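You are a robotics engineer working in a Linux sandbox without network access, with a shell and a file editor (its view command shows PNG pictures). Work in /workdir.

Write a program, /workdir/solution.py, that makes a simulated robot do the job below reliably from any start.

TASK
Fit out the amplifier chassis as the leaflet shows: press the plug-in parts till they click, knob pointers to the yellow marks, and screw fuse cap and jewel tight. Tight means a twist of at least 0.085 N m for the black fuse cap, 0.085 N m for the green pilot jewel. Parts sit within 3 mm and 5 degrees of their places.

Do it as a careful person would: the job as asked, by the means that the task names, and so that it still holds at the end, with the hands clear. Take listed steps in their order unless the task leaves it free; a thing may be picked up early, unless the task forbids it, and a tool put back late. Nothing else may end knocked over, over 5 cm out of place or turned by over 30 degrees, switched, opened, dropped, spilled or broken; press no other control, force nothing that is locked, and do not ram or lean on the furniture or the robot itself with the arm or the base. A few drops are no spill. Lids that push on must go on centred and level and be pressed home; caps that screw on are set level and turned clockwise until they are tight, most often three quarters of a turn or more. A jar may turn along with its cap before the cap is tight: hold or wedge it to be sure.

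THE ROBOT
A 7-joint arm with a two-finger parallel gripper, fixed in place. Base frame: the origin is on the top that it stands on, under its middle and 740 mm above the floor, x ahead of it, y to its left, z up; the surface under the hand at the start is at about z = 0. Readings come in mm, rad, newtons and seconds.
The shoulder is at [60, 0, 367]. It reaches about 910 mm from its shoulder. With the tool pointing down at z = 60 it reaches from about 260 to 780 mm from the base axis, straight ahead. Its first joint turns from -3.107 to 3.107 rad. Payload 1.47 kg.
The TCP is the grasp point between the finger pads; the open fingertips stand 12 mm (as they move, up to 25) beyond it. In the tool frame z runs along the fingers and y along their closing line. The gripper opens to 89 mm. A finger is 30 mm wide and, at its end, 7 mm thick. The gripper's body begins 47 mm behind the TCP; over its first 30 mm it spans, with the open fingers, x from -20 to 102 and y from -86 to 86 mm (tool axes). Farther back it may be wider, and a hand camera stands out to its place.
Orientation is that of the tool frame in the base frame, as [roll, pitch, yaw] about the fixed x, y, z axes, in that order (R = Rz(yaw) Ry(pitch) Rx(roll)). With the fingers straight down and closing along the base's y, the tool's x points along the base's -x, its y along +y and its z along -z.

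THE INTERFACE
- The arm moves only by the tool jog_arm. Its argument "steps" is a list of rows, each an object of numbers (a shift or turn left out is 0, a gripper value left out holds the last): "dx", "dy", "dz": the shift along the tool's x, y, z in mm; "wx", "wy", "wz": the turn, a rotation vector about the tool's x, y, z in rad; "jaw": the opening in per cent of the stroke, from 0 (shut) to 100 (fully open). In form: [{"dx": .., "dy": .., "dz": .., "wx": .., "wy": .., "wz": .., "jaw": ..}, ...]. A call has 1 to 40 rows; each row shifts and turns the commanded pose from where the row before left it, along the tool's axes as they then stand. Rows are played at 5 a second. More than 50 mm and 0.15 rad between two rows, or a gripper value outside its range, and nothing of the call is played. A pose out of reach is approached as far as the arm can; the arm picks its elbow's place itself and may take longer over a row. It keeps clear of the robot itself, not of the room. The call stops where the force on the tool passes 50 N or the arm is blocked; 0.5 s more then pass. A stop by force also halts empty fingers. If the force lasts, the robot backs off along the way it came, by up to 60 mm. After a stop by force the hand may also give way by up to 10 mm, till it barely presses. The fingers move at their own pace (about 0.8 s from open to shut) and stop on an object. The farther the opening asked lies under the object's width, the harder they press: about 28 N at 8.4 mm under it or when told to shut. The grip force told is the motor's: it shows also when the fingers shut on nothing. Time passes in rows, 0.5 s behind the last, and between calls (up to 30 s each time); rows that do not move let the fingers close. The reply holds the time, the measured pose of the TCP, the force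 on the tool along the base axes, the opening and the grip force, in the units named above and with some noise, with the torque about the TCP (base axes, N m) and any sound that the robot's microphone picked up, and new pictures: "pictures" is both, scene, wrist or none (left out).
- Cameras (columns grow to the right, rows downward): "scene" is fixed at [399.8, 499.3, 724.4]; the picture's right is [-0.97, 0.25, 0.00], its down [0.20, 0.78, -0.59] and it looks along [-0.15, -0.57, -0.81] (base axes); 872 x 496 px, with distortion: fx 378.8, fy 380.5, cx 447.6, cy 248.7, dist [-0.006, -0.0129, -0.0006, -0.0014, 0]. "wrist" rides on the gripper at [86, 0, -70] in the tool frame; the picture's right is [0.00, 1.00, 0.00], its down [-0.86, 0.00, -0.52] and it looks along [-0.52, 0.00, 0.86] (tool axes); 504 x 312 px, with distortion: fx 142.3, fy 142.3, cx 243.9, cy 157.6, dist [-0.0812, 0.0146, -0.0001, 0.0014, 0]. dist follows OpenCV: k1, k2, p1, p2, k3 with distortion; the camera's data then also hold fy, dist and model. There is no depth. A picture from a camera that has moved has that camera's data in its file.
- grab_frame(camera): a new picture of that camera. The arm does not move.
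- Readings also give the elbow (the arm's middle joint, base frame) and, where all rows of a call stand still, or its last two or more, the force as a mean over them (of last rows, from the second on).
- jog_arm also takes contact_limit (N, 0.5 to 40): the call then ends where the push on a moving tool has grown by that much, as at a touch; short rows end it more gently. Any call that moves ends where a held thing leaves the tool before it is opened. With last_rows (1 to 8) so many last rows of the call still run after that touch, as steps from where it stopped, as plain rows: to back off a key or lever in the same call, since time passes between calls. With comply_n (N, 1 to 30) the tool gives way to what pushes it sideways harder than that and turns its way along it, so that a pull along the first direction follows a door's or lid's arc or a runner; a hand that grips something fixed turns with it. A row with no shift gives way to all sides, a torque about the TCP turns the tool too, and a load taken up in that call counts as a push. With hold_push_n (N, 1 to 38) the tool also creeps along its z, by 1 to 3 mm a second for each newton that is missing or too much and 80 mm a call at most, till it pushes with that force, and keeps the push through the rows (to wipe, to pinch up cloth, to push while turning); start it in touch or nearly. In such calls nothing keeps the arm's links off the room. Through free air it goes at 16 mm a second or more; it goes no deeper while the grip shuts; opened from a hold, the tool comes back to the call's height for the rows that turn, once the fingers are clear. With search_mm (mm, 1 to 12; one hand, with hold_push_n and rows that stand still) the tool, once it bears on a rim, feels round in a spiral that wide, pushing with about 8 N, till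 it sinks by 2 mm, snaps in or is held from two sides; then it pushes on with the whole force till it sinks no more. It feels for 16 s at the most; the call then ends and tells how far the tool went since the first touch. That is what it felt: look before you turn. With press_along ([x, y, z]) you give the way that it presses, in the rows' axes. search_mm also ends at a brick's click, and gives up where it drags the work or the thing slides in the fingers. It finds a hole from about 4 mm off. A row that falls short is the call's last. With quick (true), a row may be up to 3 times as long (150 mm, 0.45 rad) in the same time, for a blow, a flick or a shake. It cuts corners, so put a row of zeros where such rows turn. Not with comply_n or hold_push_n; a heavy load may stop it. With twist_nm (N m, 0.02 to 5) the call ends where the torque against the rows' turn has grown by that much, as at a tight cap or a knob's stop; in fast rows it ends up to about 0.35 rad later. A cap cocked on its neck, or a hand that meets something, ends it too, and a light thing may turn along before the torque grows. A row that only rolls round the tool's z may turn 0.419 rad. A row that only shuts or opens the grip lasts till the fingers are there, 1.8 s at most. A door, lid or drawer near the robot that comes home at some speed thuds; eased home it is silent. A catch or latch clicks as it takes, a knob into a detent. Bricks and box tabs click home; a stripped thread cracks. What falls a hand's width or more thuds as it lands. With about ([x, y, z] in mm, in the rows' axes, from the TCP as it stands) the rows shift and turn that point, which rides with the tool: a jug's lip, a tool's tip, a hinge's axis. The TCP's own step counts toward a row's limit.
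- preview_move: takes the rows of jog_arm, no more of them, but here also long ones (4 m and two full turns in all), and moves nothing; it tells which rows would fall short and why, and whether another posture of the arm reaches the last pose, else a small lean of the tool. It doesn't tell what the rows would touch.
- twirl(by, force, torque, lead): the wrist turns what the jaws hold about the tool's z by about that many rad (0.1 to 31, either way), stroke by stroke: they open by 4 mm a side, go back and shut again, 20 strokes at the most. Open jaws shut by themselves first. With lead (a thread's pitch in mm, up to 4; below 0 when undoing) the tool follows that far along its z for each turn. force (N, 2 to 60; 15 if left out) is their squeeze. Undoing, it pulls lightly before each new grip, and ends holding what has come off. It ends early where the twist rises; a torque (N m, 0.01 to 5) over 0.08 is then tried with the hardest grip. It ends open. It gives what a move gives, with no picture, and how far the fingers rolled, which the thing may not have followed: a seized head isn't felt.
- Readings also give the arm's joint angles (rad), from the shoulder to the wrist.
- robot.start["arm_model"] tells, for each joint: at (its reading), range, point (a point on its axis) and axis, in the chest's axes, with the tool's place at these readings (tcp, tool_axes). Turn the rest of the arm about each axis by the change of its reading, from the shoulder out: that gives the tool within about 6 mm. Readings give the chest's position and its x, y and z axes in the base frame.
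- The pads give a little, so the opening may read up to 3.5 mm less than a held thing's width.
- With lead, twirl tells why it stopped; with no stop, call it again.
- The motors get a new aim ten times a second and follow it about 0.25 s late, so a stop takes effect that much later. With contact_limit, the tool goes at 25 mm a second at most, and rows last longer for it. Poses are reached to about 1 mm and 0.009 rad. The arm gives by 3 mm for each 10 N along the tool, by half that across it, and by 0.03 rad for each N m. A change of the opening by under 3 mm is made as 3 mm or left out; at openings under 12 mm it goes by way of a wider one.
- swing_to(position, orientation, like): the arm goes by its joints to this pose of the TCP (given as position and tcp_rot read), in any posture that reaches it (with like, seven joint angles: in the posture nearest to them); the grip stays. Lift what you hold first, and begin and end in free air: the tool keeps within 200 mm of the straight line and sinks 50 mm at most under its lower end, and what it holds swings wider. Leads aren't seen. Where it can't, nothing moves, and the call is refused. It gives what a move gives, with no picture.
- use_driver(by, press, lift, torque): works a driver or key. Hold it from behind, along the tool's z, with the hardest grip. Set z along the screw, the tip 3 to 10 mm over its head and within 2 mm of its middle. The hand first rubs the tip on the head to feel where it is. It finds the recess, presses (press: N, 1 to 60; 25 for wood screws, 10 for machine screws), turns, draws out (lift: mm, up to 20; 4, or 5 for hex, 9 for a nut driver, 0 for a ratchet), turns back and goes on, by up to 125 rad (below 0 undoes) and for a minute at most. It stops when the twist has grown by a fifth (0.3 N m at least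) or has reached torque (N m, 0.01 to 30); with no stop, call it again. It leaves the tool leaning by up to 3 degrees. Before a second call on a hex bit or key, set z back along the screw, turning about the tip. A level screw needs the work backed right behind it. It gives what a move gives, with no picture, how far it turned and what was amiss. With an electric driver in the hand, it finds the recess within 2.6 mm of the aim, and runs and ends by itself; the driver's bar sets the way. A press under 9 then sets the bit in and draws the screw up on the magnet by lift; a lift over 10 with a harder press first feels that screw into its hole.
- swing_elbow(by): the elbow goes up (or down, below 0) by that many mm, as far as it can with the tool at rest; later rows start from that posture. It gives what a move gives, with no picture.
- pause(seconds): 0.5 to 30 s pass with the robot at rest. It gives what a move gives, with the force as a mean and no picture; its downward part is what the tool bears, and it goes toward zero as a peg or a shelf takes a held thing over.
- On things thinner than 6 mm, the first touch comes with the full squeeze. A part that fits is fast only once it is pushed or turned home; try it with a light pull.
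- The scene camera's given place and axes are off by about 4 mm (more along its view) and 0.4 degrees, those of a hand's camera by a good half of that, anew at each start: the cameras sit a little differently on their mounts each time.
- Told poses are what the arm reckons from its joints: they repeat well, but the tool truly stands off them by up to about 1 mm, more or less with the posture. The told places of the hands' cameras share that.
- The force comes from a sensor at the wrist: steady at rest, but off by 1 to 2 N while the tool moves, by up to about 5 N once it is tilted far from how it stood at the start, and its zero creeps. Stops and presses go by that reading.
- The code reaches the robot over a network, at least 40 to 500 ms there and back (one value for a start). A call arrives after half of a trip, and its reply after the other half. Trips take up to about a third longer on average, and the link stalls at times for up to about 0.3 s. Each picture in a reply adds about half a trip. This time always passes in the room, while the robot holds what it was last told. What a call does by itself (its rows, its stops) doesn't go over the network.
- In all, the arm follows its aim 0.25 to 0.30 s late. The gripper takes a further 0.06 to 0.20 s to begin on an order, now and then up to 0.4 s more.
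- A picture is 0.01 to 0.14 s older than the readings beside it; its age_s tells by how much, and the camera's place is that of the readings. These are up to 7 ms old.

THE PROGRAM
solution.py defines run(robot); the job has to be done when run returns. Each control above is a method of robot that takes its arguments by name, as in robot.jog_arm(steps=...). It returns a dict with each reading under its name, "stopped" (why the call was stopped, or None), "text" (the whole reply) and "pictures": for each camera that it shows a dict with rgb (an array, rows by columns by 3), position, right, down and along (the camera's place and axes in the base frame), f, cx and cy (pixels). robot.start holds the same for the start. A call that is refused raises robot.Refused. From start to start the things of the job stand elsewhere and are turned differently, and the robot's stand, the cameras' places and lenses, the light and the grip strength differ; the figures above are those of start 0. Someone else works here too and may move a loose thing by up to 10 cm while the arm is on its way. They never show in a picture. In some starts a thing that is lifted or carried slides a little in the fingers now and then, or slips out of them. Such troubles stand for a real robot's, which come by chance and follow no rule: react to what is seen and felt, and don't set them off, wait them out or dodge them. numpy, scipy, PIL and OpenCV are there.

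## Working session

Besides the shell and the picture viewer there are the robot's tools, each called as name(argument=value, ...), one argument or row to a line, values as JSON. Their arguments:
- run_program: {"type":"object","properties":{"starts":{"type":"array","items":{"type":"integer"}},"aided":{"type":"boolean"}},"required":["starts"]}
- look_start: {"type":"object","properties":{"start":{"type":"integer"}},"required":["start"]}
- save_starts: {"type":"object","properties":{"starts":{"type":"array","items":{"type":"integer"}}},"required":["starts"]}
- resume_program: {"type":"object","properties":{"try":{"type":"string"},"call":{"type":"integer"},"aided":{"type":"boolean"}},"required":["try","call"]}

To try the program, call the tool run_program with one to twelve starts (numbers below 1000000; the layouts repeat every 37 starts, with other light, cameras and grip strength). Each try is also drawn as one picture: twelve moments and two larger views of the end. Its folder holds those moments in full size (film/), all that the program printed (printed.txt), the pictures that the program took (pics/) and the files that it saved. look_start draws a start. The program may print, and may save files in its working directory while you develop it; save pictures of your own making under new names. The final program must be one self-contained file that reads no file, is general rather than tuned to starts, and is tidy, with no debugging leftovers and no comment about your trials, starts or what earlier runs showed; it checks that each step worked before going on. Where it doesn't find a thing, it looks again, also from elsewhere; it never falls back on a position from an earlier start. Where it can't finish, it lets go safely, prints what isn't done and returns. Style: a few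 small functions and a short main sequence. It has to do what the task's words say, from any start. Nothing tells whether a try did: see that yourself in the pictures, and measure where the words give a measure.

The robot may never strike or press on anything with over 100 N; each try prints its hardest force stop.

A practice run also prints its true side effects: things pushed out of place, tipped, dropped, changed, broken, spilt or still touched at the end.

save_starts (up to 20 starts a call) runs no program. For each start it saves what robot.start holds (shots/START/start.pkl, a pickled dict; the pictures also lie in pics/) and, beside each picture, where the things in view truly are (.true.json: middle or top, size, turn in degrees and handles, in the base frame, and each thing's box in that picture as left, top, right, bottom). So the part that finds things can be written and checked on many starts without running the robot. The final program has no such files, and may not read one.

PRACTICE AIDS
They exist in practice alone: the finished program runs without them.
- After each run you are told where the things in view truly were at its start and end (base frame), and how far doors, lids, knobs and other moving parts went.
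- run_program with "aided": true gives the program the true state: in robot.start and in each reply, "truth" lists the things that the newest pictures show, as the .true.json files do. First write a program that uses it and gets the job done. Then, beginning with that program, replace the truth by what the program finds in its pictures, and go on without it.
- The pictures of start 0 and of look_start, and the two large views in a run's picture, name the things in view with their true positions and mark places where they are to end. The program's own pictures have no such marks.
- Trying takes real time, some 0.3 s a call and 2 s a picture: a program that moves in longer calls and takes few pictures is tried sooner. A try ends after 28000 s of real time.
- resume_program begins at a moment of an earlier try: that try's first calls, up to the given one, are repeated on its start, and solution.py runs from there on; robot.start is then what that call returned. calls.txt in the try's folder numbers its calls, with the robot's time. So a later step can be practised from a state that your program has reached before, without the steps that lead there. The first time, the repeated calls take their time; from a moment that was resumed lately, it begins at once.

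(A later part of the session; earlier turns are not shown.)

```bash
cd /workdir && cat src/g_sight.py src/i_shop.py; head -c 1500 src/z_weights.py; wc -c src/z_weights.py
```

```text
# ---------------------------------------------------------------- finding parts


def axis_of(poses):
    """The axes of poses (x, y, tilt, azimuth)."""
    return heading(poses[..., 3]) * np.sin(poses[..., 2:3]) + UP * np.cos(poses[..., 2:3])


LEAN_GAIN, HOLE_GAIN, VOTE = 0.04, 0.12, 0.1


def thinned(points, scores, apart, most):
    """Indices of the best points that keep apart from each other."""
    kept, left = [], np.argsort(-scores)
    while len(left) and len(kept) < most:
        kept.append(left[0])
        left = left[norm(points[left] - points[left[0]]) > apart]
    return np.array(kept, int)


class Search:
    """A search for parts in some views. What is known to be there is struck out of them."""

    def __init__(self, views, bench, known=()):
        self.views, self.bench, self.rooms = views, bench, [bench.headroom(view) for view in views]
        self.known, self.struck = known, {kind: [room.copy() for room in self.rooms] for kind in KINDS}
        for part in known:
            self.strike(part)

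    def strike(self, part):
        for view, room in zip(self.views, self.struck[part.kind]):
            room[view.outline(part.hull(), 1)] = 0

    def says(self, points):
        """How much each view has a say about each point."""
        around = points[:, None] + vec((9, 9, 9), (-9, -9, 9), (9, -9, 0), (-9, 9, 0))
        weights = np.array([(view.pick(room, around) + around[..., 2] > 255).mean(1)
                            * (200 / np.maximum(norm(points - view.p), 170)) ** 2.5
                            for view, room in zip(self.views, self.rooms)])
        weights *= weights > 0.15 * weights.max(0)
        return weights / (weights.sum(0) + 0.1)

    def hint(self, kind, points, weights):
        """How far the views agree that this kind is at the points."""
        return sum(weight * (view.pick(view.evidence[kind], points) / 128 - 1) * (view.pick(room, points) > 0)
                   for view, room, weight in zip(self.views, self.struck[kind], weights))

    def support(self, kind, middles, axes, weights, count):
        """The area over which the views agree with parts in these poses (sets, poses, 3), less that over which
        they disagree; and the area that the parts show. Both are in units of the part's size."""
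        local, normals = kind.surface(count)
        total, area = np.zeros((2,) + middles.shape[:-1])
        for view, room, weight in zip(self.views, self.struck[kind], weights):
            near = weight > 0
            if near.any():
                R, offsets = np.float32(frame(axes[near], view.p - middles[near])), np.float32(view.p - middles[near])
                points = np.float32(middles[near])[..., None, :] + local @ np.swapaxes(R, -1, -2)
                pixels = view.project(points)
                sight = offsets[..., None, :] @ R - local
                facing = np.maximum(dot(sight, normals), 0) / norm(sight) ** 3 * dot(offsets, offsets).mean(-1)[:, None, None]
                shown = facing * np.clip(points[..., 2] + sample(room, pixels) - 254, 0, 1)
                values = sample(view.evidence[kind], pixels) / np.float32(128) - 1
                total[near] += weight[near, None] * dot(shown, values)
                area[near] += weight[near, None] * (facing + shown).sum(-1) / 2
        return vec(total, area) / (2 * kind.radius * kind.length)

    def rested(self, kind, poses):
        """Middles and axes of parts in these poses (x, y, tilt, azimuth) that rest on their lowest points."""
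        axes, places = axis_of(poses), poses[..., :3] * (1, 1, 0)
        skin = np.float32(kind.skin) @ np.float32(np.swapaxes(frame(axes, np.cross(UP, heading(poses[..., 3]))), -1, -2))
        lowest = skin[..., 2].min(-1, keepdims=True)
        ground = self.bench.level(np.float32(places)[..., None, :] + skin) * (skin[..., 2] < lowest + 1.5)
        return places + UP * (ground.max(-1, keepdims=True) - lowest), axes

    def rate(self, part):
        part.score, area = self.support(part.kind, part.middle[None, None], part.axis[None, None],
                                        self.says(part.middle[None]), 300)[:, 0, 0]
        part.score += HOLE_GAIN * area * (part.at(0)[2] < self.bench.level(part.middle) - 3 and part.axis[2] == 1)
        part.sureness = part.score / (area + 0.1)
        part.score += VOTE * self.vote(part) * area
        return part

    def vote(self, part):
        """How strongly the looks of a part's ends say that its axis points to its top rather than its foot."""
        steps, total, weights = np.linspace(-0.92, 0.92, 24) * (part.kind.radius + 5), 0, 0.5
        for side in (-1, 1):
            end = part.middle + side * (part.kind.length / 2 - 3) * part.axis
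            for view, room in zip(self.views, self.rooms):
                axes = frame(view.p - end, side * part.axis)
                facing, points = axes[:, 2] @ part.axis * side, end + sheet(steps, steps, 0) @ axes.T
                shown = (view.pick(room, points) + points[..., 2] > 255)[6:-6, 6:-6].mean()
                if facing > -0.25 and shown > 0.6 and norm(view.p - end) < 300:
                    patch = cv2.remap(view.rgb, np.float32(view.project(points)), None, cv2.INTER_CUBIC)
                    weight = (0.4 + max(facing, 0)) * min(180 / norm(view.p - end), 1) ** 2
                    total += weight * side * network(patch, **END_NET)[..., KINDS.index(part.kind)].mean()
                    weights += weight
        return total / weights

    def settle(self, kind, poses):
        """The parts near these poses that suit the views best: resting so, or leaning if that is clearly better."""
        def leaning(rows):
            axes = unit(rows[..., 3:])
            hover = rows[..., 2:3] - kind.drop(axes)[..., None] - (0, BLOCK_TOP, DECK)
            return self.support(kind, rows[..., :3], axes, weights, 120)[0] - 0.015 * np.abs(hover).min(-1)

        weights = self.says(self.rested(kind, poses)[0])
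        poses, score = climb(lambda x: self.support(kind, *self.rested(kind, x), weights, 120)[0], poses, vec(4, 4, 0, 0.2), 8, 16)
        resting = np.hstack(self.rested(kind, poses))
        free, gain = climb(leaning, resting, vec(4, 4, 4, 0.25, 0.25, 0.25), 12, 20)
        tilted = np.abs(np.arccos(unit(free[:, 3:])[:, 2]) - poses[:, 2]) > 0.2
        return [self.rate(Part(kind, row[:3], unit(row[3:])))
                for row in np.where((tilted & (gain > score + LEAN_GAIN))[:, None], free, resting)]

    def in_hole(self, kind, centre):
        middle = centre + UP * (kind.length / 2 - kind.sunk)
        weights = self.says(middle[None] + UP * kind.sunk)
        found = climb(lambda x: self.support(kind, x, 0 * x + UP, weights, 300)[0], middle[None], vec(1.2, 1.2, 0), 6, 12)[0][0]
        return self.rate(Part(kind, found if norm(found - middle) < 4 else middle))

    def candidates(self, kind, spots, most):
        """The likeliest parts of a kind at the spots, which lie on the ground."""
        holes = [self.in_hole(kind, centre) for holder, centre, _ in self.bench.holes
                 if holder is kind and norm((spots - centre)[:, :2]).min() < 8
                 and not any(part.kind is kind and norm((part.middle - centre)[:2]) < 8 for part in self.known)]
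        weights = self.says(spots + UP * kind.radius)
        hint = np.max([self.hint(kind, spots + UP * z, weights) for z in (kind.radius, kind.length / 2)], 0)
        best = thinned(spots[hint > -0.3], hint[hint > -0.3], kind.radius / 2, 12 * most)
        if not len(best):
            return holes
        spots, weights = spots[hint > -0.3][best], weights[:, hint > -0.3][:, best]
        ways = vec((0, 0), (np.pi, 0), *((kind.tilt, azimuth) for azimuth in np.arange(16) * np.pi / 8))
        poses = np.dstack(np.broadcast_arrays(*spots[:, :2].T[..., None], *ways.T))
        score, poses = self.support(kind, *self.rested(kind, poses), weights, 40)[0].ravel(), poses.reshape(-1, 4)
        poses = poses[thinned(np.c_[poses[:, :2], kind.length / 3 * axis_of(poses)], score, kind.length / 3, most)]
        flipped = np.c_[poses[:, :2], np.where(poses[:, 2] == kind.tilt, kind.tilt, np.pi - poses[:, 2]), poses[:, 3] + np.pi]
        filled = [solid for part in self.known for solid in part.solids()]
        return holes + [part for part in self.settle(kind, np.r_[poses, flipped])
                        if clearance(np.r_[part.middle, 0][None], filled) > 0
                        and not any(part.axis[2] > 0.9 and norm((part.middle - hole.middle)[:2]) < 6 for hole in holes)]

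    def find(self, kind, count, area):
        """Up to count parts of a kind over the level points of area, best first."""
        options, found = self.candidates(kind, area + UP * self.bench.level(area)[:, None], 3 + 3 * count), []
        while options and len(found) < count:
            found.append(max(options, key=lambda part: part.score))
            self.strike(found[-1])
            options = [self.rate(part) for part in options
                       if len(found) < count and clearance(np.r_[part.middle, 0][None], found[-1].solids()) > 2]
        return found

# ---------------------------------------------------------------- knowing where things are

AIRSPACE = Box((0, 0, 55), (2000, 2000, 55))
DOUBTFUL, SURE = 0.08, 0.22


def patch_round(centre, radius):
    points = grid(*[np.arange(-radius, radius + 1, 5)] * 2, [0])
    return centre * (1, 1, 0) + points[norm(points) <= radius]


class Scene:
    """What is known of the table, and the looking that keeps it true."""

    def __init__(self, arm):
        self.arm, self.mount = arm, np.zeros(6)
        self.first = View(arm.robot.start["pictures"]["wrist"])
        self.camera_p, self.camera_R = (self.first.told_p - arm.p) @ arm.R, arm.R.T @ self.first.told_R
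        self.mask(self.first)
        self.bench, self.loose, self.fitted = None, [], []
        self.stale, self.vain_views = True, []

    def solids(self, *but):
        parts = [part for part in self.loose + self.fitted if part not in but]
        return self.bench.solids + self.bench.sockets + STAND + [solid for part in parts for solid in part.solids()]

    def mask(self, view):
        arm = self.arm
        view.hide(carried(np.r_[hand_balls(arm.opening), arm.load], arm.p, arm.R))
        view.clear[int(view.project(arm.p + arm.R @ vec(31, 0, -48))[1]):] = 0
        for solid in STAND:
            view.clear[view.outline(solid.hull(), 2)] = 0
        return view

    def snap(self):
        return self.mask(View(self.arm.robot.grab_frame(camera="wrist")["pictures"]["wrist"], self.mount))

    def look(self, sights, solids, facing=None):
        """A view from the first of the sights (camera's place, target) that the arm can get to, or None.
        facing is about the way in which the top of the picture has to point."""
        arm = self.arm
        for camera, target in sights:
            R = frame(target - camera, heading(ROLLS[::2])) @ turn(1, np.radians(16))
            p = camera - R @ self.camera_p
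            free = (hand_clearance(arm.opening, p, R, solids) > 8) & (R[:, 2, 2] < -0.2)
            free &= facing is None or R[:, :, 0] @ facing > 0.75
            ways = [arm.posture_for([pose], solids, arm.opening) for pose in zip(p[free], R[free])]
            for q, cost in sorted(ways, key=lambda way: way[1])[:2]:
                if q is not None and arm.swing(q, solids):
                    return self.snap()
        return None

    def look_down(self, camera, target, solids, facing=None):
        """A view from this place or, failing that, from one beside it."""
        offsets = grid([0, -70, 70, -140, 140], [0, -70, 70, -140, 140], [0])
        return self.look([(camera + offset, target) for offset in sorted(offsets, key=norm)[:21]], solids, facing)

    def chassis_guesses(self):
        """Yields rough places of the chassis, the known one first, each with the views that gave it."""
        if self.bench:
            yield self.bench.chassis, []
        high = [self.first]
        for x, y in (330, 80), (330, -200), (250, 330), (450, 50):
            high += filter(None, [self.look_down(vec(x, y, 430), vec(x + 5, y, 0), [AIRSPACE])])
            if chassis := rough_chassis(high):
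                yield chassis, high[1:]

    def find_chassis(self):
        """The chassis' place, the views that gave it and what to keep clear of.
        The views also tell how the camera sits on its mount."""
        for chassis, views in self.chassis_guesses():
            solids = [AIRSPACE, chassis.box((0, 330, 140), (260, 160, 140)),
                      chassis.box((0, 0, 0), (190, 100, 155 if self.fitted else 130))]
            views += filter(None, [self.look_down(chassis.at(x, 0, 260 if self.fitted else 235), chassis.at(0.9 * x, 0, DECK),
                                                  solids, chassis.R @ heading(np.radians(facing)))
                                   for x, facing in ((-110, 90), (-70, -90), (40, 0), (90, 90))])
            chassis, marks = fit_chassis(views, chassis, (9, 4, 2.5), calibrate=not self.bench)
            if marks > (8 if self.bench else 15):
                self.mount = views[0].mount
                return chassis, views, solids
        raise Trouble("the chassis is not to be found")

    def survey(self, kinds):
        """Looks over the whole table for the bench and for loose parts of these kinds."""
        self.arm.jaws(FULL_OPENING)
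        chassis, views, solids = self.find_chassis()
        for side, (x, y) in itertools.product((1, -1), ((130, 140), (300, 160), (460, 140), (460, -90), (340, 10), (230, -110))):
            x, y = vec(x, y) + CHANCE.uniform(-35, 35, 2) * bool(self.bench)
            target = chassis.at(side * (51 + 0.85 * x), 3 + 0.85 * y, 0)
            views += filter(None, [self.look_down(chassis.at(side * x, y, 240), target, solids)])
        if self.bench:
            for part in self.fitted:
                part.middle = chassis.put(self.bench.chassis.take(part.middle))
        self.bench, self.stale = Bench(views, chassis), False
        search = Search(views + self.vain_views[-8:], self.bench, self.fitted)
        area = chassis.put(grid(np.arange(-620, 620, 5), np.arange(-280, 300, 5), [0]))
        self.loose = [part for kind in KINDS if kind in kinds
                      for part in search.find(kind, kinds.count(kind), area) if part.sureness > 0]

    def close_views(self, part):
        """Two views of a part from opposite sides: from its ends if it lies."""
        lying, solids, views = abs(part.axis[2]) < 0.8, self.solids(part), []
        outward = part.axis if lying else part.middle - SHOULDER
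        azimuth = np.arctan2(outward[1], outward[0]) + (0 if lying else np.pi / 2) + CHANCE.uniform(-0.2, 0.2)
        swerve, rise, distance = grid(np.radians([0, 25, -25, 50, -50, 80, -80]), np.radians([48, 62, 78]), [165, 215]).T
        order = np.argsort(np.abs(swerve) + rise + distance / 120)
        for side in (0, np.pi):
            sights = np.cos(rise)[:, None] * heading(azimuth + side + swerve) + np.outer(np.sin(rise), UP)
            rays = part.middle + sights[:, None] * np.arange(15, 160, 8.0)[:, None]
            seen = clearance(np.dstack([rays, 0 * rays[..., 0]]), solids) > 4
            cameras = part.middle + sights * distance[:, None]
            views += filter(None, [self.look([(cameras[i], part.middle) for i in sorted(order, key=lambda i: not seen[i])],
                                             solids + [AIRSPACE])])
        return views

    def examine(self, guess):
        """Looks closely at a loose part and its neighbours. Gives the part as it is now, which may be elsewhere."""
        self.arm.jaws(FULL_OPENING)
        for _ in range(3):
            views = self.close_views(guess)
            if not views:
                raise Trouble(f"the camera can't get at the {guess.kind.name}")
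            self.loose.remove(guess)
            search = Search(views, self.bench, self.fitted + self.loose)
            found = search.find(guess.kind, 1, patch_round(guess.middle, 25))
            if not found or found[0].sureness < SURE:
                search = Search(views, self.bench, self.fitted + self.loose)
                found = search.find(guess.kind, 1, patch_round(guess.middle, 140))
            if not found or found[0].sureness < DOUBTFUL:
                self.stale, self.vain_views = True, self.vain_views + views
                raise Trouble(f"the {guess.kind.name} is not where it was seen")
            part = found[0]
            steady = norm(part.middle - guess.middle) < 20 and abs(part.axis @ guess.axis) > 0.7
            self.loose.append(guess := part)
            if steady:
                self.vain_views = []
                self.refresh_neighbours(part, views)
                return part
        raise Trouble(f"the {guess.kind.name} can't be made out")

    def refresh_neighbours(self, part, views):
        for i, other in enumerate(self.loose):
            if other is not part and clearance(other.balls(), part.solids(), 99) < 40:
                search = Search(views, self.bench, [known for known in self.fitted + self.loose if known is not other])
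                found = search.find(other.kind, 1, patch_round(other.middle, 15))
                if found and found[0].sureness > SURE:
                    self.loose[i] = found[0]

    def shows(self, view, part):
        """Whether a picture agrees with a part's place, as far as it shows it."""
        return Search([view], self.bench).rate(Part(part.kind, part.middle, part.axis)).sureness > -0.25

    def pointer(self, view, top):
        """The angle by which the knob with this top has to turn to point at its mark."""
        light = view.rgb.sum(-1, dtype=np.float32)

        def darkness(lines):
            along, across = heading(lines[..., 0]), heading(lines[..., 0] + np.pi / 2)
            points = (top + lines[..., 1:] * across)[..., None, :] + np.linspace(1.2, 9.3, 17)[:, None] * along[..., None, :]
            left, line, right = (view.pick(light, points + offset * across[..., None, :]) for offset in (-1.7, 0, 1.7))
            return (1 - line / np.maximum(np.minimum(left, right), 1)).clip(-0.2).mean(-1) * (1 - 0.02 * lines[..., 1] ** 2)

        lines = grid(np.radians(np.arange(0, 360, 3)), np.arange(-2.5, 2.6, 0.25))
        best, contrast = climb(darkness, lines[[darkness(lines).argmax()]], vec(0.04, 0.2))
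        if contrast[0] < 0.1:
            raise Trouble("the knob's pointer doesn't show")
        return wrap(self.bench.chassis.pose[2] + np.pi / 2 - best[0, 0])


# ---------------------------------------------------------------- the networks

# What a pixel shows: the room, the deck, a block, the leaflet, a cloth, or one of KINDS.
CLASS_NET = dict(channels=48, layers="bdbbdbbdbbubbubub", outputs=16, weights="""
{Wp48S^xk9=GL@E0stWa761SMbT8$j;Dg^~y#N4vJUU0wAuRZxUR3#@8XA{ob<&&ex9V$Ul!gC-zZ#nR{cFgr#hyDyLq&lR7}VAO<{9&R`hL%i(D1&k5oAvQ
^12qLkV)9|$py_YRTW+jl{EOfPX+LiWL}{rYQT+4K+rF8z%YQiKI5JeRx(6RTk22i8!CG4Ef4eX^ngPwZ@{T5R@iZiBYtkvSi&HNPai^>xu{hJapqe<UVK(0
;We}W`3CjA{y(CW2(GH`oj?n<1tkv|Sq8o+yKR2bL?s5HR>^s5FH_}3%?42{16fw%M{{6oHfu!4x>OYX%1*GfAeANqb9=|!X%7eAa7G^DP1(9*`4x%?%Oxbs
_~uNHl*j=acl$p3hi;o6hl@d%*@5or^5fq)XO247p73U0;;t#nAeI72Supp8;|DUIR+K^Fv3sRg{U5?=W(b5UMN|bm*Cl;fF!qT;?oLctAo%E-QBVaoyB8_y
9f_DO$>*|&z=slqb*ngTSt|on;M)gL19I_k=Z!bN;BAZ0hv7GLGTUYj5!l6nd7Ro%aX!AyV>k`i(}m${9A5f5M&_mFy_6VvD#@uVgj4sA2r2<xjHBpJ!G;D`
)Cpc;I}!#Z<cQNa6yE&Uj^FA_JEIFkxtqQ~a%s5Pa62gCufEU-bh3O0??~{olWm#r#t#~pv~KX*t{m*(m*Sr^B54|EWY9^?Q6{%q%7y;Kps2zr)f{7A`U5`4
zSH$n`X?0u*GRu{>w60!JHg}#nh%_K6Gb^oe9Mu?;<1M1cBH->I%B8j!ytcK(hWI>ueSd`LhFc^KM<-fKMOa>^hW5FufD^hKhfpk;8~iv=&lSbUO+GOf(1YX
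W*+I)3WKAUym(B*Z2PZh(}KN15>$ZP<Ouzi@LECvwK*Jj-NP2-gZK{*I~%H+t-}P{K)`7k7dXT`KxB^F1M)BkeYNy3aoPQEJ;Rl)lE^*~GDjzGbhG=Pe}0fZ
!mag|1eQ-_vH^W&579L4|6@w7!<AL%@Fc_nZe7oSM|!r(1Db%zCMw;)&Pb>!agHi~C95AWCgTRI2hVI<e>koYF?%6KNfGgl5re8YsS0(6yLWk?8HPkX8T5-_
Qy?~8JuDpgR&`_mue*5ULkc-l+JmL=!h{asel0HTM1K#K`Kjqfmk*^YmsA2^UJi507D4r+Y^JT)U94%o8QOc4R$pKMmiwO02yj}_n7If5m+;CJ-l0{4_%>AS
*JqykqQ1Z5tQ-8<uW}&rjX|N8Z6~%9TsLpd39523 src/z_weights.py
```

```bash
cd /workdir && cat src/j_job.py
```

```text
# ---------------------------------------------------------------- the work

TIGHT, ATTEMPTS = 0.085, 10
SILENT = CAPACITOR, CARTRIDGE


class Seat:
    """Where a part belongs, and how far its fitting has come."""

    def __init__(self, kind, socket, home, entered, push):
        self.kind, self.socket, self.home, self.entered, self.push = kind, socket, home, entered, push
        self.part, self.clicked = None, False


class Job:
    def __init__(self, robot):
        self.arm = Arm(robot)
        self.scene = Scene(self.arm)
        self.seats = [Seat(kind, socket, *heights) for kind, sockets, *heights in LEAFLET for socket in sockets]
        self.failures, self.taken, self.way_out, self.sight, self.suspect = 0, None, None, None, None

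    def whim(self):
        """A chance amount that makes the plans differ after failures."""
        return CHANCE.uniform(0, 0.7 * self.failures)

    def survey(self):
        self.arm.bumped = False
        self.scene.survey([seat.kind for seat in self.seats if not seat.part])

    def foot(self, seat):
        return self.scene.bench.chassis.at(*seat.socket, seat.home)

    # ---- taking and putting down

    def come_over(self, hold, p, R, q=None, **options):
        """Brings the hand right above a pose."""
        solids = self.scene.solids()
        q = hold.reach(self.arm, p, R, solids)[0] if q is None else q
        if q is None or not self.arm.swing(q, solids + [AIRSPACE]):
            raise Trouble("there is no free way for the arm")
        self.way_out = hold, p, R
        self.arm.go(hold.descent(p)[1], R, **options)
        self.arm.tare()

    def come_away(self):
        """Lifts the hand straight up, and back to where it came from."""
        arm, (hold, p, _) = self.arm, self.way_out
        top, above, _ = hold.descent(p)
        arm.ease()
        if arm.p[2] < above[2] - 3:
            arm.go(vec(*arm.p[:2], above[2]), step=6, tolerance=20)
        arm.go(top, tolerance=np.inf)
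        self.way_out = None
        if arm.p[2] < top[2] - 30:
            arm.retreat()

    def touch_down(self, p, R):
        """Lowers the hand gently until it touches. Gives how far over p that was."""
        self.arm.line(p - 4 * UP, R, step=1.5, contact_limit=2.5)
        return self.arm.p[2] - p[2]

    def take(self, part, hold, p, R):
        arm = self.arm
        arm.jaws(hold.opening)
        self.come_over(hold, p, R)
        self.sight, self.suspect = self.scene.snap(), part
        if not self.scene.shows(self.sight, part):
            raise Trouble(f"the {part.kind.name} has moved")
        arm.line(p + 18 * UP, R, step=5, rest=1, contact_limit=5)
        if not arm.reply["stopped"]:
            arm.line(p, R, step=2, contact_limit=5)
        if arm.p[2] > p[2] + 2.5:
            raise Trouble(f"the fingers met something at the {part.kind.name}")
        arm.jaws(0)
        if not max(hold.width - 9, 2.5) < arm.opening < hold.width + 4:
            raise Trouble(f"the fingers didn't get the {part.kind.name}")
        hold = Hold(**vars(hold) | {"p": hold.p + hold.R @ ((arm.p - p) @ R * (1, 0, 1))})
        self.scene.loose.remove(part)
        self.lift(part, hold, arm.p, R)

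    def lift(self, part, hold, p, R):
        self.taken, self.arm.load, self.suspect = (part, hold, p, R), hold.load(), None
        self.come_away()

    def release(self):
        self.arm.jaws(self.way_out[0].opening)

    def let_go(self):
        self.arm.ease()
        self.taken, self.arm.load = None, NOTHING
        self.release()

    def put(self, part, hold, p, R, anyhow=False):
        """Puts the held part down, where it will rest as given."""
        self.come_over(hold, p, R, contact_limit=8)
        if self.scene.bench.level(part.middle) > part.at(0)[2] + 4 and part.axis[2] > 0.99:
            self.enter(p, R, 4)
        elif self.touch_down(p, R) > 14 and not anyhow:
            self.scene.stale = True
            raise Trouble("something is in the way on the table")
        self.let_go()
        self.scene.loose.append(part)
        self.come_away()

    def move(self, part):
        """Puts a part down in the open, upright if that is safe. Tells whether there was a way."""
        solids = self.scene.solids(part)
        spots = self.scene.bench.free_spots(part.middle, solids)
        spots = sorted(spots, key=lambda spot: self.whim())
        plan = plan_move(self.arm, part, True, spots, solids, self.whim)
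        if plan[0] > 4:
            detour = plan_move(self.arm, part, False, spots, solids, self.whim)
            plan = detour if detour[0] + 1 < plan[0] else plan
        if plan[0] == np.inf:
            return None
        _, hold, take, put, goal = plan
        self.take(part, hold, *take)
        self.put(goal, hold, *put)
        return goal

    def fetch(self, seat):
        """Takes a part for the seat from above, standing one up first if need be. One that is found in the socket
        is left there. What lies on the chassis goes first."""
        scene = self.scene
        if not any(part.kind is seat.kind for part in scene.loose):
            self.survey()
        choice = [part for part in scene.loose if part.kind is seat.kind]
        if not choice:
            raise Trouble(f"no {seat.kind.name} is to be seen")
        part = max(choice, key=lambda part: min(part.sureness, 0.3) * 4 + part.axis[2] + 2 * self.whim()
                   + 20 * (scene.bench.level(part.middle) > 30 and part.sureness > SURE))
        for _ in range(5):
            part = scene.examine(part)
            if norm(part.at(0) - self.foot(seat)) < 6:
                scene.loose.remove(part)
                return self.seated(seat, False)
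            if part.axis[2] > 0.97 and (plan := plan_fit(self.arm, part, self.foot(seat), scene.solids(part), self.whim)):
                return self.take(part, plan[0], *plan[1])
            part = self.move(part) or self.make_room(part)
        raise Trouble(f"the {seat.kind.name} won't stand up")

    def make_room(self, part):
        """Moves the nearest neighbour of a part that can't be taken."""
        gaps = [(clearance(other.balls(), part.solids(), 99), other) for other in self.scene.loose if other is not part]
        for gap, other in sorted(gaps, key=lambda pair: pair[0]):
            if gap < 70 and self.move(self.scene.examine(other)):
                return min(self.scene.loose, key=lambda known: norm(known.middle - part.middle) + 99 * (known.kind is not part.kind))
        raise Trouble(f"the hand can't get at the {part.kind.name}")

    # ---- at the sockets

    def come_to_socket(self, seat, hold, p, R, q=None):
        """Brings the hand above a pose at a socket. Gives by how much a picture from there shifts the socket."""
        self.come_over(hold, p, R, q)
        self.sight = self.scene.snap()
        chassis, marks = fit_chassis([self.sight], self.scene.bench.chassis)
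        shift = chassis.at(*seat.socket, seat.home) - self.foot(seat)
        shift *= marks > max(4, 1.5 * norm(shift))
        self.arm.go(hold.descent(p + shift)[1], R)
        return shift

    def held_sideways(self):
        """Whether something keeps the held part from moving to either side, once it is lifted off what it stands on."""
        arm = self.arm
        arm.ease()
        arm.line(arm.p + 2.2 * UP, rest=1)
        start, ends = arm.p, []
        for side in (1, -1):
            arm.line(start + 4 * side * arm.R[:, 1], step=0.6, contact_limit=3.5)
            ends.append(arm.p)
        arm.line((ends[0] + ends[1]) / 2 - 2 * UP, step=1)
        return norm(ends[0] - ends[1]) < 4.5

    def enter(self, p, R, play):
        """Lowers the held part toward p, feeling for the hole if it stops over that by more than play. Tells whether
        it went in. A part that has slid in the fingers stops higher, but its hole holds it."""
        arm, arm.clicked = self.arm, False
        for tries, offset in enumerate([0 * UP, *2.2 * heading(CHANCE.uniform(0, 7) + vec(0, 2, 1, 3) * np.pi / 2)]):
            if tries:
                if arm.line(vec(*arm.p[:2], max(arm.p[2] + 6, p[2] + 22)), R, step=2, contact_limit=6)["stopped"]:
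                    return True
                arm.go(vec(*(p + offset)[:2], arm.p[2]))
            if self.touch_down(p + offset, R) > play:
                arm.jog([{}] * 8, search_mm=3, **arm.pushing(11))
            if arm.clicked or arm.p[2] < p[2] + play and norm((arm.p - p)[:2]) < 5 or self.held_sideways():
                return True
        return False

    def bear_down(self, most, p, R):
        """Pushes harder and harder over a pose, until there is a click."""
        arm = self.arm
        for _ in range(12):
            if arm.clicked or arm.force[2] > most - 2:
                break
            arm.bear(min(arm.force[2] + 7, most), p, R)

    def turns_for(self, seat):
        """The turns about its axis in which the held part may be set in. A knob is kept off its mark,
        where it might click before it is turned true."""
        part, hold, _, R = self.taken
        if seat.kind is not KNOB:
            return turn(2, ROLLS)
        at_mark = rotvec(R @ hold.R.T)[2] + self.scene.pointer(self.sight, part.at(KNOB.length))
        return turn(2, ROLLS[np.abs(wrap(ROLLS - at_mark)) > 0.55])

    def insert(self, seat):
        """Sets the held part into its socket, pushes it as far as the fingers can, and lets go."""
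        arm, hold, axes = self.arm, self.taken[1], self.turns_for(seat)
        ways = placements(arm, hold, self.foot(seat), axes, self.scene.solids())
        if not ways:
            raise Trouble("the hand can't get at the socket")
        p, R = hold.on(self.foot(seat), axes[min(ways[:4], key=lambda i: self.whim())])
        if not self.enter(p + self.come_to_socket(seat, hold, p, R), R, seat.entered - seat.home):
            raise Trouble(f"the {seat.kind.name} doesn't enter its socket")
        self.bear_down(seat.push, arm.p, R)
        self.let_go()
        self.seated(seat, arm.clicked)
        self.come_away()

    def seated(self, seat, clicked):
        seat.part, seat.clicked = Part(seat.kind, self.foot(seat) + UP * seat.kind.length / 2), clicked
        self.scene.fitted.append(seat.part)

    def unseat(self, seat):
        self.scene.fitted.remove(seat.part)
        seat.part, seat.clicked = None, False

    def missing(self, seat):
        self.unseat(seat)
        self.scene.stale = True
        raise Trouble(f"the {seat.kind.name} is not in its socket")

    def pull(self, seat, force):
        """Pulls at a part in its socket with this force. One that comes out is set in anew, as after trouble."""
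        arm, part, stroke = self.arm, seat.part, self.come_to_turn(seat, 0.1)
        self.grip(seat, stroke)
        if arm.line(arm.p + UP * (5 + force / 2), step=0.3 + force / 40, contact_limit=force)["stopped"]:
            self.let_go()
            return self.come_away()
        self.unseat(seat)
        self.lift(part, *self.way_out)
        self.insert(seat)
        raise Trouble(f"the {seat.kind.name} didn't sit right")

    def feel_top(self, seat):
        """Sets the shut fingertips on a part in its socket. Gives the tool's pose for when it is home."""
        hold, q, p, R, _ = plan_stroke(self.arm, seat.kind, self.foot(seat), 0, self.scene.solids(seat.part), self.whim)
        height = (seat.kind.corners @ vec(1, np.tan(angle_between(R[:, 2], -UP)))).max()
        p = self.foot(seat) + UP * height - fingertip(0) * R[:, 2]
        self.arm.jaws(0)
        self.come_over(hold, p, R, q)
        if not -2.5 < self.touch_down(p, R) < seat.entered - seat.home + 1:
            self.missing(seat)
        return p, R

    def press(self, seat):
        """Presses a part home, no harder than it takes to click. If no click is heard, a pull tells whether it is fast."""
        arm, (p, R) = self.arm, self.feel_top(seat)
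        arm.clicked = False
        self.bear_down(15 if seat.kind in SILENT else min(47 + self.failures, 49), p, R)
        seat.clicked, down = arm.clicked, arm.p[2] < p[2] + 1.5
        self.come_away()
        if not (seat.clicked or down and seat.kind in SILENT):
            self.pull(seat, 3 if down else 40)

    def come_to_turn(self, seat, angle):
        """Brings the open fingers down round a part in its socket. Gives the stroke by which they can turn it:
        the tool's pose at the beginning, the centre, and as much of the angle as there is room for."""
        hold, q, p, R, angle = plan_stroke(self.arm, seat.kind, self.foot(seat), angle, self.scene.solids(seat.part), self.whim)
        self.arm.jaws(hold.opening)
        shift = self.come_to_socket(seat, hold, p, R, q)
        self.arm.line(p + shift, R, step=4, contact_limit=5)
        if norm(self.arm.p - p - shift) > 3:
            raise Trouble(f"the fingers met something at the {seat.kind.name}")
        return SimpleNamespace(p=p + shift, R=R, centre=self.foot(seat) + shift, angle=angle)

    def grip(self, seat, stroke, turned=0.0):
        """Turns the open fingers so far into a stroke and takes hold of the part in its socket."""
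        arm, spin = self.arm, turn(2, turned)
        if abs(back := rotvec(spin @ stroke.R @ arm.R.T)[2]) > 0.1:
            arm.roll(back, stroke.centre, 0.14)
        arm.go(stroke.centre + spin @ (stroke.p - stroke.centre), spin @ stroke.R)
        arm.tare()
        arm.jaws(0)
        if abs(arm.opening - self.way_out[0].width) > 4:
            self.missing(seat)

    def tighten(self, stroke):
        """Turns the held cap on by small steps. Tells whether it came to resist with more than the twist asked for."""
        twists = [0, 0]
        for step in range(int(min(abs(stroke.angle), 0.8) / 0.02)):
            self.arm.roll(-0.02, stroke.centre, 0.02, rest=2)
            twists.append(self.arm.twist(stroke.centre))
            if np.mean(twists[-3:]) > TIGHT + 0.04:
                return True
            if step > 8 and np.mean(twists[-8:]) < 0.025:
                break
        return False

    def screw(self, seat):
        """Screws a cap on, stroke by stroke, until it is tight, and checks that it is down."""
        arm, stroke, tight, turned = self.arm, self.come_to_turn(seat, -2.0), False, 0
        while not tight and turned < 11 * np.pi:
            self.grip(seat, stroke)
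            resists = arm.roll(stroke.angle, stroke.centre, 0.08, twist_nm=0.07, **arm.pushing(4))["stopped"]
            turned += max(norm(rotvec(arm.R @ stroke.R.T)), 0.3)
            if resists:
                self.release()
                self.grip(seat, stroke)
                tight = self.tighten(stroke)
            self.release()
        self.come_away()
        p, _ = self.feel_top(seat)
        down = arm.p[2] < p[2] + 3
        self.come_away()
        if not (tight and down):
            self.pull(seat, 8)
            raise Trouble(f"the {seat.kind.name} isn't screwed down")

    def read_knob(self, stroke):
        """The angle that a knob between the open fingers is short of its mark, as seen from two heights."""
        top = stroke.centre + UP * (KNOB.length + 1.5)
        angle = self.scene.pointer(self.scene.snap(), top)
        if abs(angle) > 0.15:
            return angle
        self.arm.go(self.arm.p + 15 * UP)
        return angle + wrap(self.scene.pointer(self.scene.snap(), top) - angle) / 2

    def align(self, seat):
        """Turns a knob until its pointer is at the mark. One that has clicked doesn't turn, so it may have to come off."""
        arm, stroke = self.arm, self.come_to_turn(seat, 2.0)
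        arm.clicked = seat.clicked
        for _ in range(6 + int(4 / stroke.angle)):
            angle, seat.clicked = self.read_knob(stroke), arm.clicked
            if abs(angle) < np.radians(3.5 if seat.clicked else 1.5):
                return self.come_away()
            if seat.clicked:
                break
            angle, turned = np.clip(angle, -stroke.angle, stroke.angle), rotvec(arm.R @ stroke.R.T)[2]
            self.grip(seat, stroke, np.clip(turned, max(-angle, 0), stroke.angle - max(angle, 0)))
            arm.roll(angle, stroke.centre, 0.12, rest=2, twist_nm=0.12)
            self.release()
        self.come_away()
        self.pull(seat, 40)
        raise Trouble("the knob is stuck off its mark")

    # ---- the steps

    def recover(self):
        """After trouble: gets the hand clear and empty, putting a held part back where it was."""
        arm = self.arm
        arm.ease()
        if self.taken and arm.jog([{}] * 3)["opening"] < 2.5:
            self.taken, arm.load, self.scene.stale = None, NOTHING, True
        if self.way_out:
            if not self.taken and arm.opening > 2.5:
                self.let_go()
            self.come_away()
        if self.taken:
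            self.put(*self.taken, anyhow=True)

    def fit(self, seat):
        """One step of the leaflet, tried again after trouble. Tells whether it is done."""
        for self.failures in range(ATTEMPTS):
            try:
                self.recover()
                if self.scene.stale or self.arm.bumped or self.failures % 4 == 3:
                    self.survey()
                if self.suspect in self.scene.loose:
                    part, self.suspect = self.suspect, None
                    self.scene.examine(part)
                if not seat.part:
                    self.fetch(seat)
                if self.taken:
                    self.insert(seat)
                if seat.kind is KNOB:
                    self.align(seat)
                if not seat.clicked:
                    (self.screw if seat.kind in (FUSE_CAP, JEWEL) else self.press)(seat)
                return True
            except Trouble as trouble:
                print(f"Trouble with the {seat.kind.name}: {trouble}.")
        return False


def run(robot):
    job = Job(robot)
    left = list(itertools.dropwhile(job.fit, job.seats))
    try:
        job.recover()
    except Trouble as trouble:
        print(f"The hand could not be cleared: {trouble}.")
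    print("Not done: " + ", ".join(seat.kind.name for seat in left) if left else "The chassis is fitted out.")
```

```bash
cd /workdir && cat src/h_plan.py; cat cfg_flip.py; cat t43.py; cat t52.py
```

```text
# ---------------------------------------------------------------- choosing holds

TRANSIT = 235.0
LEANS = 0, -7, 7, -14, 14, -22, 22, -30, 30
ROLLS = np.arange(24) * np.pi / 12


class Hold(SimpleNamespace):
    """Poses p, R of the tool in the frame of a part of some kind whose foot is at the origin and whose axis is z.
    width is what the jaws will find, opening theirs on the way in, and risk tells how poor each hold is."""

    def __getitem__(self, index):
        return Hold(**{name: value[index] if np.ndim(value) else value for name, value in vars(self).items()})

    def on(self, foot, axes):
        """The tool's poses for a part with this foot and these axes."""
        return foot + dot(axes, self.p[..., None, :]), axes @ self.R

    def load(self):
        """The held part as balls in the tool frame."""
        return carried(Part(self.kind, UP * self.kind.length / 2).balls(), -self.p @ self.R, self.R.T)

    def descent(self, p):
        """The points by which the TCP comes down to p: one in easy reach over everything, one right above p, and p."""
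        outward = (p - SHOULDER) * (1, 1, 0)
        easier = np.clip(np.clip(norm(outward), 190, 680) - norm(outward), -80, 50)
        return p + UP * (TRANSIT - p[..., 2:]) + unit(outward) * easier[..., None], p + self.kind.rise * UP, p

    def gap(self, p, R, solids):
        """Clearance of the hand at these poses, shut or open, and on its way down to them."""
        shape, p, R = p.shape[:-1], p.reshape(-1, 3), R.reshape(-1, 3, 3)
        gap, (top, above, _) = np.full(len(p), 12.0), self.descent(p)
        path = [p, p + 15 * UP, above, above + (top - above) / 4, above + (top - above) / 2]
        for opening, at in [(self.opening, at) for at in path] + [(round(np.min(self.width)), p)]:
            live = gap > -2
            gap[live] = np.minimum(gap[live], hand_clearance(opening, at[live], R[live], solids + [TABLE], 12))
        return gap.reshape(shape)

    def reach(self, arm, p, R, solids, further=()):
        """The posture in which to begin the way down to a pose and on through further ones, and its cost."""
        return arm.posture_for([(at, R) for at in self.descent(p)] + list(further), solids, self.opening)

    def centred(self, part, p, R, solids):
        """A tight pose shifted and turned a little to where the fingers have most room, and their clearance."""
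        def room(x):
            at, turned = p + x * (1, 1, 0), turn(2, x[..., 2]) @ R
            own = hand_clearance(self.opening, at, turned, part.solids())
            return np.minimum(self.gap(at, turned, solids), own + 1) - 0.15 * norm(x * (1, 1, 20))

        x = climb(room, np.zeros((1, 3)), vec(1.2, 1.2, 0.04), 8, 20)[0][0]
        p, R = p + x * (1, 1, 0), turn(2, x[2]) @ R
        return p, R, self.gap(p, R, solids)

    def clear_of_part(self):
        own = Part(self.kind, UP * self.kind.length / 2).solids()
        return self[hand_clearance(self.opening, self.p, self.R, own) > 2]


def holds_across(kind, leans, shifts, heights, margin):
    """Holds that close across the part's axis. The fingers lean from it, with the camera on the upper side if
    the lean is positive, and their tips stand at a shift from it and a height over the foot."""
    lean, shift, height = grid(np.radians(leans), shifts, heights).T
    tips, R = np.c_[shift, 0 * shift, height], turn(1, np.pi + lean)
    levels = np.arange(0.25, kind.length, 0.5)
    radii = np.interp(levels, *kind.corners.T)
    points = np.outer(levels, UP) + vec(0, 0.55, -0.55)[:, None, None] * np.outer(radii, (1, 0, 0))
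    x, z = (np.float32(np.tensordot(axis, points, (1, 2)) - dot(tips, axis)[:, None, None]) for axis in (R[..., 0], R[..., 2]))
    inset = np.minimum(PAD_WIDTH / 2 - np.abs(x), np.minimum(-z, z + PAD_LENGTH))
    widest = (((inset > -2) * np.float32(radii)).max(2) * vec(1, 0.83, 0.83)).max(1)
    touch = (inset[:, 0] > 1.5) & (radii > widest[:, None] - 0.9)
    risk = 12 / (touch.sum(1) + 4) + 0.25 * np.maximum(8 - (inset[:, 0] * touch).max(1), 0) + 0.13 * (12 - margin)
    risk += 0.015 * np.abs(touch @ (levels - kind.length / 2)) / np.maximum(touch.sum(1), 1)
    holds = Hold(kind=kind, opening=2 * kind.radius + margin, p=tips - fingertip(2 * widest)[:, None] * R[:, :, 2], R=R,
                 width=2 * widest, risk=risk, shift=shift, height=height)
    return holds[touch.any(1) & (widest > 0.72 * kind.radius)].clear_of_part()


def holds_endwise(kind, margin):
    """Holds from end to end, askew by up to 24 degrees."""
    ends = kind.corners[[1, -2], 1]
    flip, skew, shift, depth = grid([0, np.pi], np.radians(np.arange(-24, 25, 4)), np.arange(-8, 9, 2),
                                    np.arange(4 - 0.8 * ends.min(), kind.radius, 3)).T
    R = frame(vec(-1, 0, 0), vec(0, 1, 0)) @ turn(2, flip + skew)
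    width = kind.length * np.cos(skew) + ends.sum() * np.abs(np.sin(skew))
    p = UP * kind.length / 2 + shift[:, None] * R[:, :, 0] + (depth - fingertip(width))[:, None] * R[:, :, 2]
    inset = np.minimum(depth + 0.8 * ends.min(), PAD_WIDTH / 2 - np.abs(shift) - kind.length / 2 * np.abs(np.sin(skew)))
    risk = 1 + 0.25 * np.maximum(8 - inset, 0) + 2 * np.abs(skew) + 0.1 * (14 - margin)
    holds = Hold(kind=kind, opening=min(kind.length + margin, FULL_OPENING), p=p, R=R, width=width, risk=risk)
    return holds[(inset > 1.5) & (width < holds.opening - 5)]


@functools.cache
def fitting_holds(kind, lean):
    """Sets of holds from above, or with this lean, in which a part can be fitted."""
    sets = [holds_across(kind, [lean], np.arange(-7.5, 8, 2.5), kind.grip + vec(0, 2, 4, 6), margin) for margin in (12, 6)]
    for holds in sets:
        holds.risk += 0.12 * np.abs(holds.shift) + 0.1 * (holds.height - kind.grip)
    return sets


@functools.cache
def moving_holds(kind, upright):
    """Sets of holds in which a part can be put down, upright or lying. Each tells the tilt at which it is let go,
    from which it settles, and the height of its foot then."""
    leans = np.outer([1, -1], [0, 15, 25, 33, 40, 47, 54, 62, 75, 90, 105, 120, 130, 140, 150]).ravel()
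    sets = [holds_across(kind, leans, np.arange(-12.5, 13, 2.5), np.linspace(-4, kind.length + 4, 15), margin)
            for margin in (12, 6)] + [holds_endwise(kind, margin) for margin in (14, 8) if not upright]
    slack = max(np.arctan2(kind.corners[1, 1], kind.length / 2) - 0.38, 0) if upright else 0.35
    for holds in (sets := [holds for holds in sets if len(holds.p)]):
        options = []
        for off in slack * np.linspace(-1, 1, 9):
            for tilt in [off] if upright else [kind.tilt + off, -kind.tilt - off]:
                axes = turn(1, tilt)
                foot = UP * (kind.drop(axes[:, 2]) - axes[2, 2] * kind.length / 2)
                p, R = holds.on(foot, axes)
                gap = hand_clearance(holds.opening, p, R, [TABLE])
                fall = np.clip(2.5 - gap, 0, 12 * slack)
                risk = strain(R, gap + fall + 1) / 2 + 0.3 * fall + 1.5 * abs(off)
                options.append([risk, 0 * fall + tilt, foot[2] + fall])
        options = np.array(options)
        risk, holds.tilt, holds.rest = np.take_along_axis(options, options[:, :1].argmin(0)[None], 0)[0]
        holds.risk += risk
    return [holds[holds.risk < 5] for holds in sets if (holds.risk < 5).any()]


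def strain(R, gap):
    """How risky a pose of the hand is, by its tilt and its clearance."""
    return np.where((gap > 1.2) & (R[..., 2, 2] < -0.33), 1.5 * (1 + R[..., 2, 2]) ** 2 + 4 / (np.maximum(gap, 0) + 0.5), np.inf)


def pickups(arm, part, sets, solids, whim):
    """Yields ways to take a part where it is, about the safest first: risk, hold and the tool's pose."""
    axes, found = frame(part.axis, UP + SKEW / 1000) @ turn(2, ROLLS), []
    for holds in sets:
        p, R = holds.on(part.at(0), axes[:, None])
        rolls, index = np.nonzero((R[..., 2, 2] < -0.33) & (np.abs(R[..., 2, 1]) < 0.3))
        p, R = p[rolls, index], R[rolls, index]
        gap = holds.gap(p, R, solids)
        risk = holds.risk[index] + strain(R, np.maximum(gap, 1.3)) + np.maximum(1.3 - gap, 0) + 8 * np.abs(R[:, 2, 1])
        risk[gap < (1.2 if part.axis[2] > 0.9 else -2)] = np.inf
        found += [(risk[i], holds[index[i]], p[i], R[i], gap[i])
                  for i in thinned(R.reshape(-1, 9), -risk, 0.15, 30) if risk[i] < 9]
    for risk, hold, p, R, gap in sorted(found, key=lambda way: way[0] + whim()):
        if gap < 3 and part.axis[2] < 0.9 and hold.reach(arm, p, R, solids)[1] < np.inf:
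            p, R, gap = hold.centred(part, p, R, solids)
        if gap > 1.2 and hold.reach(arm, p, R, solids)[1] < np.inf:
            yield risk, hold, p, R


def placements(arm, hold, feet, axes, solids):
    """Of some poses of a held part, the indices of those that the hand can give it, best first."""
    p, R = hold.on(feet, axes)
    risk = strain(R, hold.gap(p, R, solids))
    for i in np.flatnonzero(risk < np.inf):
        risk[i] += hold.reach(arm, p[i], R[i], solids)[1] / 3
    return [i for i in risk.argsort() if risk[i] < np.inf]


def set_downs(arm, hold, spots, solids):
    """Yields, for each spot where it can be done, the part as it will rest there, and the tool's pose."""
    kind, axes = hold.kind, turn(2, ROLLS[::2]) @ turn(1, hold.tilt)
    for spot in spots:
        feet = spot + UP * hold.rest - axes[..., 2] * (1, 1, 0) * kind.length / 2
        for i in placements(arm, hold, feet, axes, solids)[:1]:
            axis = UP if abs(hold.tilt) < 1 else unit(axes[i, :, 2] * (1, 1, 0)) * np.sin(kind.tilt) + UP * np.cos(kind.tilt)
            yield Part(kind, spot + UP * kind.drop(axis), axis), *hold.on(feet[i], axes[i])


def plan_move(arm, part, upright, spots, solids, whim):
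    """The safest way to put a part down at a free spot, upright or so that it can be stood up next.
    Gives the risk, the hold, the tool's poses for taking and for putting down, and the part as it will be."""
    for risk, hold, *take in itertools.islice(pickups(arm, part, moving_holds(part.kind, upright), solids, whim), 5):
        for goal, *put in itertools.islice(set_downs(arm, hold, spots, solids), 3):
            sequel = 0 if upright else plan_move(arm, goal, True, spots, solids, whim)[0]
            if sequel < np.inf:
                return max(risk, sequel), hold, take, put, goal
    return (np.inf,)


def plan_fit(arm, part, foot, solids, whim):
    """The safest way to take an upright part such that it can be set with its foot at this point:
    the hold and the tool's pose, or None."""
    for lean in LEANS:
        sets = []
        for holds in fitting_holds(part.kind, lean):
            p, R = holds.on(foot, turn(2, ROLLS[::2, None]))
            risk = strain(R, holds.gap(p, R, solids))
            for row, i in enumerate(risk.argmin(1)):
                if risk[row, i] < np.inf and holds.reach(arm, p[row, i], R[row, i], solids)[0] is None:
                    risk[row] = np.inf
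            sets.append(Hold(**vars(holds) | {"risk": holds.risk + np.sort(risk, 0)[:2].mean(0)}))
        for _, hold, *take in itertools.islice(pickups(arm, part, sets, solids, whim), 4):
            if placements(arm, hold, foot, turn(2, ROLLS), solids):
                return hold, take
    return None


def plan_stroke(arm, kind, foot, angle, solids, whim):
    """How to turn a part in its socket by this angle, or by as much of it as there is room for: the hold,
    the posture in which to come down, the tool's pose at the beginning, and the angle."""
    ways = []
    for lean, share in itertools.product(LEANS, (1, 0.6, 0.35, 0.2)):
        cost = 0.05 * abs(lean) + 1 / share
        if any(way[0] < cost + 4 for way in ways):
            continue
        axes = turn(2, ROLLS[:, None] + np.linspace(0, share * angle, 5))
        holds = fitting_holds(kind, lean)[0]
        holds = holds[np.argsort(holds.risk + 0.2 * np.abs(holds.shift))[:12]]
        p, R = holds.on(foot, axes[:, :, None])
        risk = holds.risk + strain(R, holds.gap(p, R, solids)).max(1)
        for row, i in enumerate(risk.argmin(1)):
            if risk[row, i] < risk.min() + 1.5:
                start, *further = zip(p[row, :, i], R[row, :, i])
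                q, effort = holds[i].reach(arm, *start, solids, further)
                if q is not None:
                    ways.append((cost + risk[row, i] + effort / 3 + whim(), holds[i], q, *start, share * angle))
    if not ways:
        raise Trouble(f"there is no room to turn the {kind.name}")
    return min(ways, key=lambda way: way[0])[1:]
_MINUTES=115
def _setup(job):
    fit=job.fit
    job.fit=lambda seat: fit(seat) or True
ATTEMPTS=7
_MINUTES=45
def _setup(job):
    def flipped(k):
        c=k.corners[1:-1][::-1]; return Kind(k.name,[(k.length-h,r) for h,r in c],k.grip,180-np.degrees(k.tilt),0,k.rise)
    sc=job.scene
    def label(kind,goal,n):
        """examine n times; sign from the plan"""
        for _ in range(n):
            a=_N[0]; guess=min((p for p in sc.loose),key=lambda p:norm(p.middle-goal.middle)); sc.loose[sc.loose.index(guess)]=guess=Part(kind,goal.middle,goal.axis)
            p=sc.examine(guess); d=p.axis@goal.axis
            _say('LABEL',kind.name,'plan',goal.axis.round(2).tolist(),f'dot {d:.2f} off {norm(p.middle-goal.middle):.0f}')
            if abs(d)<.6: return p
            if d<0: p.axis=-p.axis if abs(p.axis[2])>.9 else unit(-p.axis*(1,1,0))*np.sin(kind.tilt)+UP*np.cos(kind.tilt)
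            _keep('label',{},dict(kind=kind.name,middle=p.middle,axis=p.axis,first=a,dot=d)); goal=p
        return p
    def flip(kind,back):
        F=flipped(kind); part=max((p for p in sc.loose if p.kind is kind),key=lambda p:p.axis[2]+.1*p.sureness); part=sc.examine(part); shows=sc.shows
        for _ in range(3):
            if part.axis[2]<-.97: break
            sc.loose[sc.loose.index(part)]=f=Part(F,part.middle,-part.axis); sc.shows=lambda *a:True
            try: g=job.move(f)
            except Trouble:
                job.recover(); raise
            finally:
                sc.shows=shows
                for p in sc.loose:
                    if p.kind is F: p.kind,p.axis=kind,-p.axis
            if not g: raise Trouble('no way to flip')
            part=label(kind,g,3 if g.axis[2]<-.9 else 1)
        for _ in range(3*back):
            if part.axis[2]>.97: break
            g=job.move(part)
            if not g: raise Trouble('no way back')
            part=label(kind,g,1)
    def fit(seat):
        job.survey()
        for i,kind in enumerate([CAPACITOR,CAN,LINK_PLUG,FUSE_CAP,KNOB]):
            try:
                job.recover(); flip(kind,(i+_S)%2)
            except Trouble as e:
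                _say('!! flip',kind.name,e)
                if job.taken and job.taken[0].kind not in KINDS: job.let_go()
                sc.loose=[p for p in sc.loose if p.kind in KINDS]; job.recover(); job.survey()
        job.survey()
        return False
    job.fit=fit
exec(open('dev.py').read())
def vw(r):
    v=picview(r); R=v.told_R@CAM_R.T; p=v.told_p-R@CAM_P
    v.hide(carried(np.r_[hand_balls(r.get('opening',88.9)),r['load']],p,R)); v.clear[int(v.project(p+R@vec(31,0,-48))[1]):]=0
    for s in STAND: v.clear[v.outline(s.hull(),2)]=0
    return v
if __name__=='__main__':
  for run in sys.argv[1:]:
    s=int(run.split('_')[1]); L=spy(run); P,_=labs(37+s%37); B=pickle.load(open(f'data/{37+s%37}_bench.pk','rb'))
    k=[i for i,x in enumerate(L) if x[1]=='belief'][0]; G=[x[3] for x in L[:k] if x[1]=='grab_frame']
    mount=G[-1]['mount']; V=[vw(dict(r,mount=mount)) for r in G]; B=Bench(V,Place(*L[k][3]['belief'][2])); S=Search(V,B)
    out=f'{run} '
    for kind,c,rad in B.holes:
        if rad and kind in(CARTRIDGE,BULB):
            p=S.in_hole(kind,c); there=any(q.kind is kind and norm((q.middle-c)[:2])<8 for q in P)
            out+=f'| {kind.name} {"IN " if there else "no "} s{p.sureness:.2f} sc{p.score:.2f} a{p.area:.2f} '
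            ex=[x[3] for x in L[k:] if x[1]=='grab_frame' and 'close_views' in x[3]['why'] and norm(vec(*x[3]['pictures']['wrist']['position'])-c)<240 and angle_between(c-vec(*x[3]['pictures']['wrist']['position']),vec(*x[3]['pictures']['wrist']['along']))<.35 and any(b[0]==kind.name for b in x[3]['belief'][0])]
            for i in range(0,min(len(ex)-1,6),2):
                p=Search([vw(r) for r in ex[i:i+2]],B).in_hole(kind,c); out+=f'[{p.sureness:.2f}]'
    print(out,flush=True)
exec(open('dev.py').read())
import collections
R=[r for f in sorted(glob.glob('data/*_ends.pk')) for r in pickle.load(open(f,'rb'))]
print(len(R),glob.glob('data/r*_ends.pk'))
for ki,k in enumerate(KINDS):
    c=collections.defaultdict(set); n=collections.Counter()
    for r in R:
        if r[2]==ki and r[3] and r[4]>.2: key=('up' if r[6]>.9 else 'down' if r[6]<-.9 else 'lie',r[3]); c[key].add(r[:2]); n[key]+=1
    print(k.name,{key:(len(v),n[key]) for key,v in sorted(c.items())})
ims=[]; seen=set()
for r in sorted(R,key=lambda r:(r[0],r[1],r[3],-r[4])):
    if r[2]==2 and r[3] and r[6]<.9 and r[4]>.1 and (r[0],r[1],r[3]) not in seen:
        seen.add((r[0],r[1],r[3])); im=cv2.resize(r[8][...,::-1],None,fx=2.5,fy=2.5,interpolation=cv2.INTER_CUBIC); cv2.putText(im,f'{r[0]} {r[1]} {r[3]:+d}',(2,12),0,.45,(0,255,255)); ims.append(im)
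tile(ims,'v/a.png',10)
```

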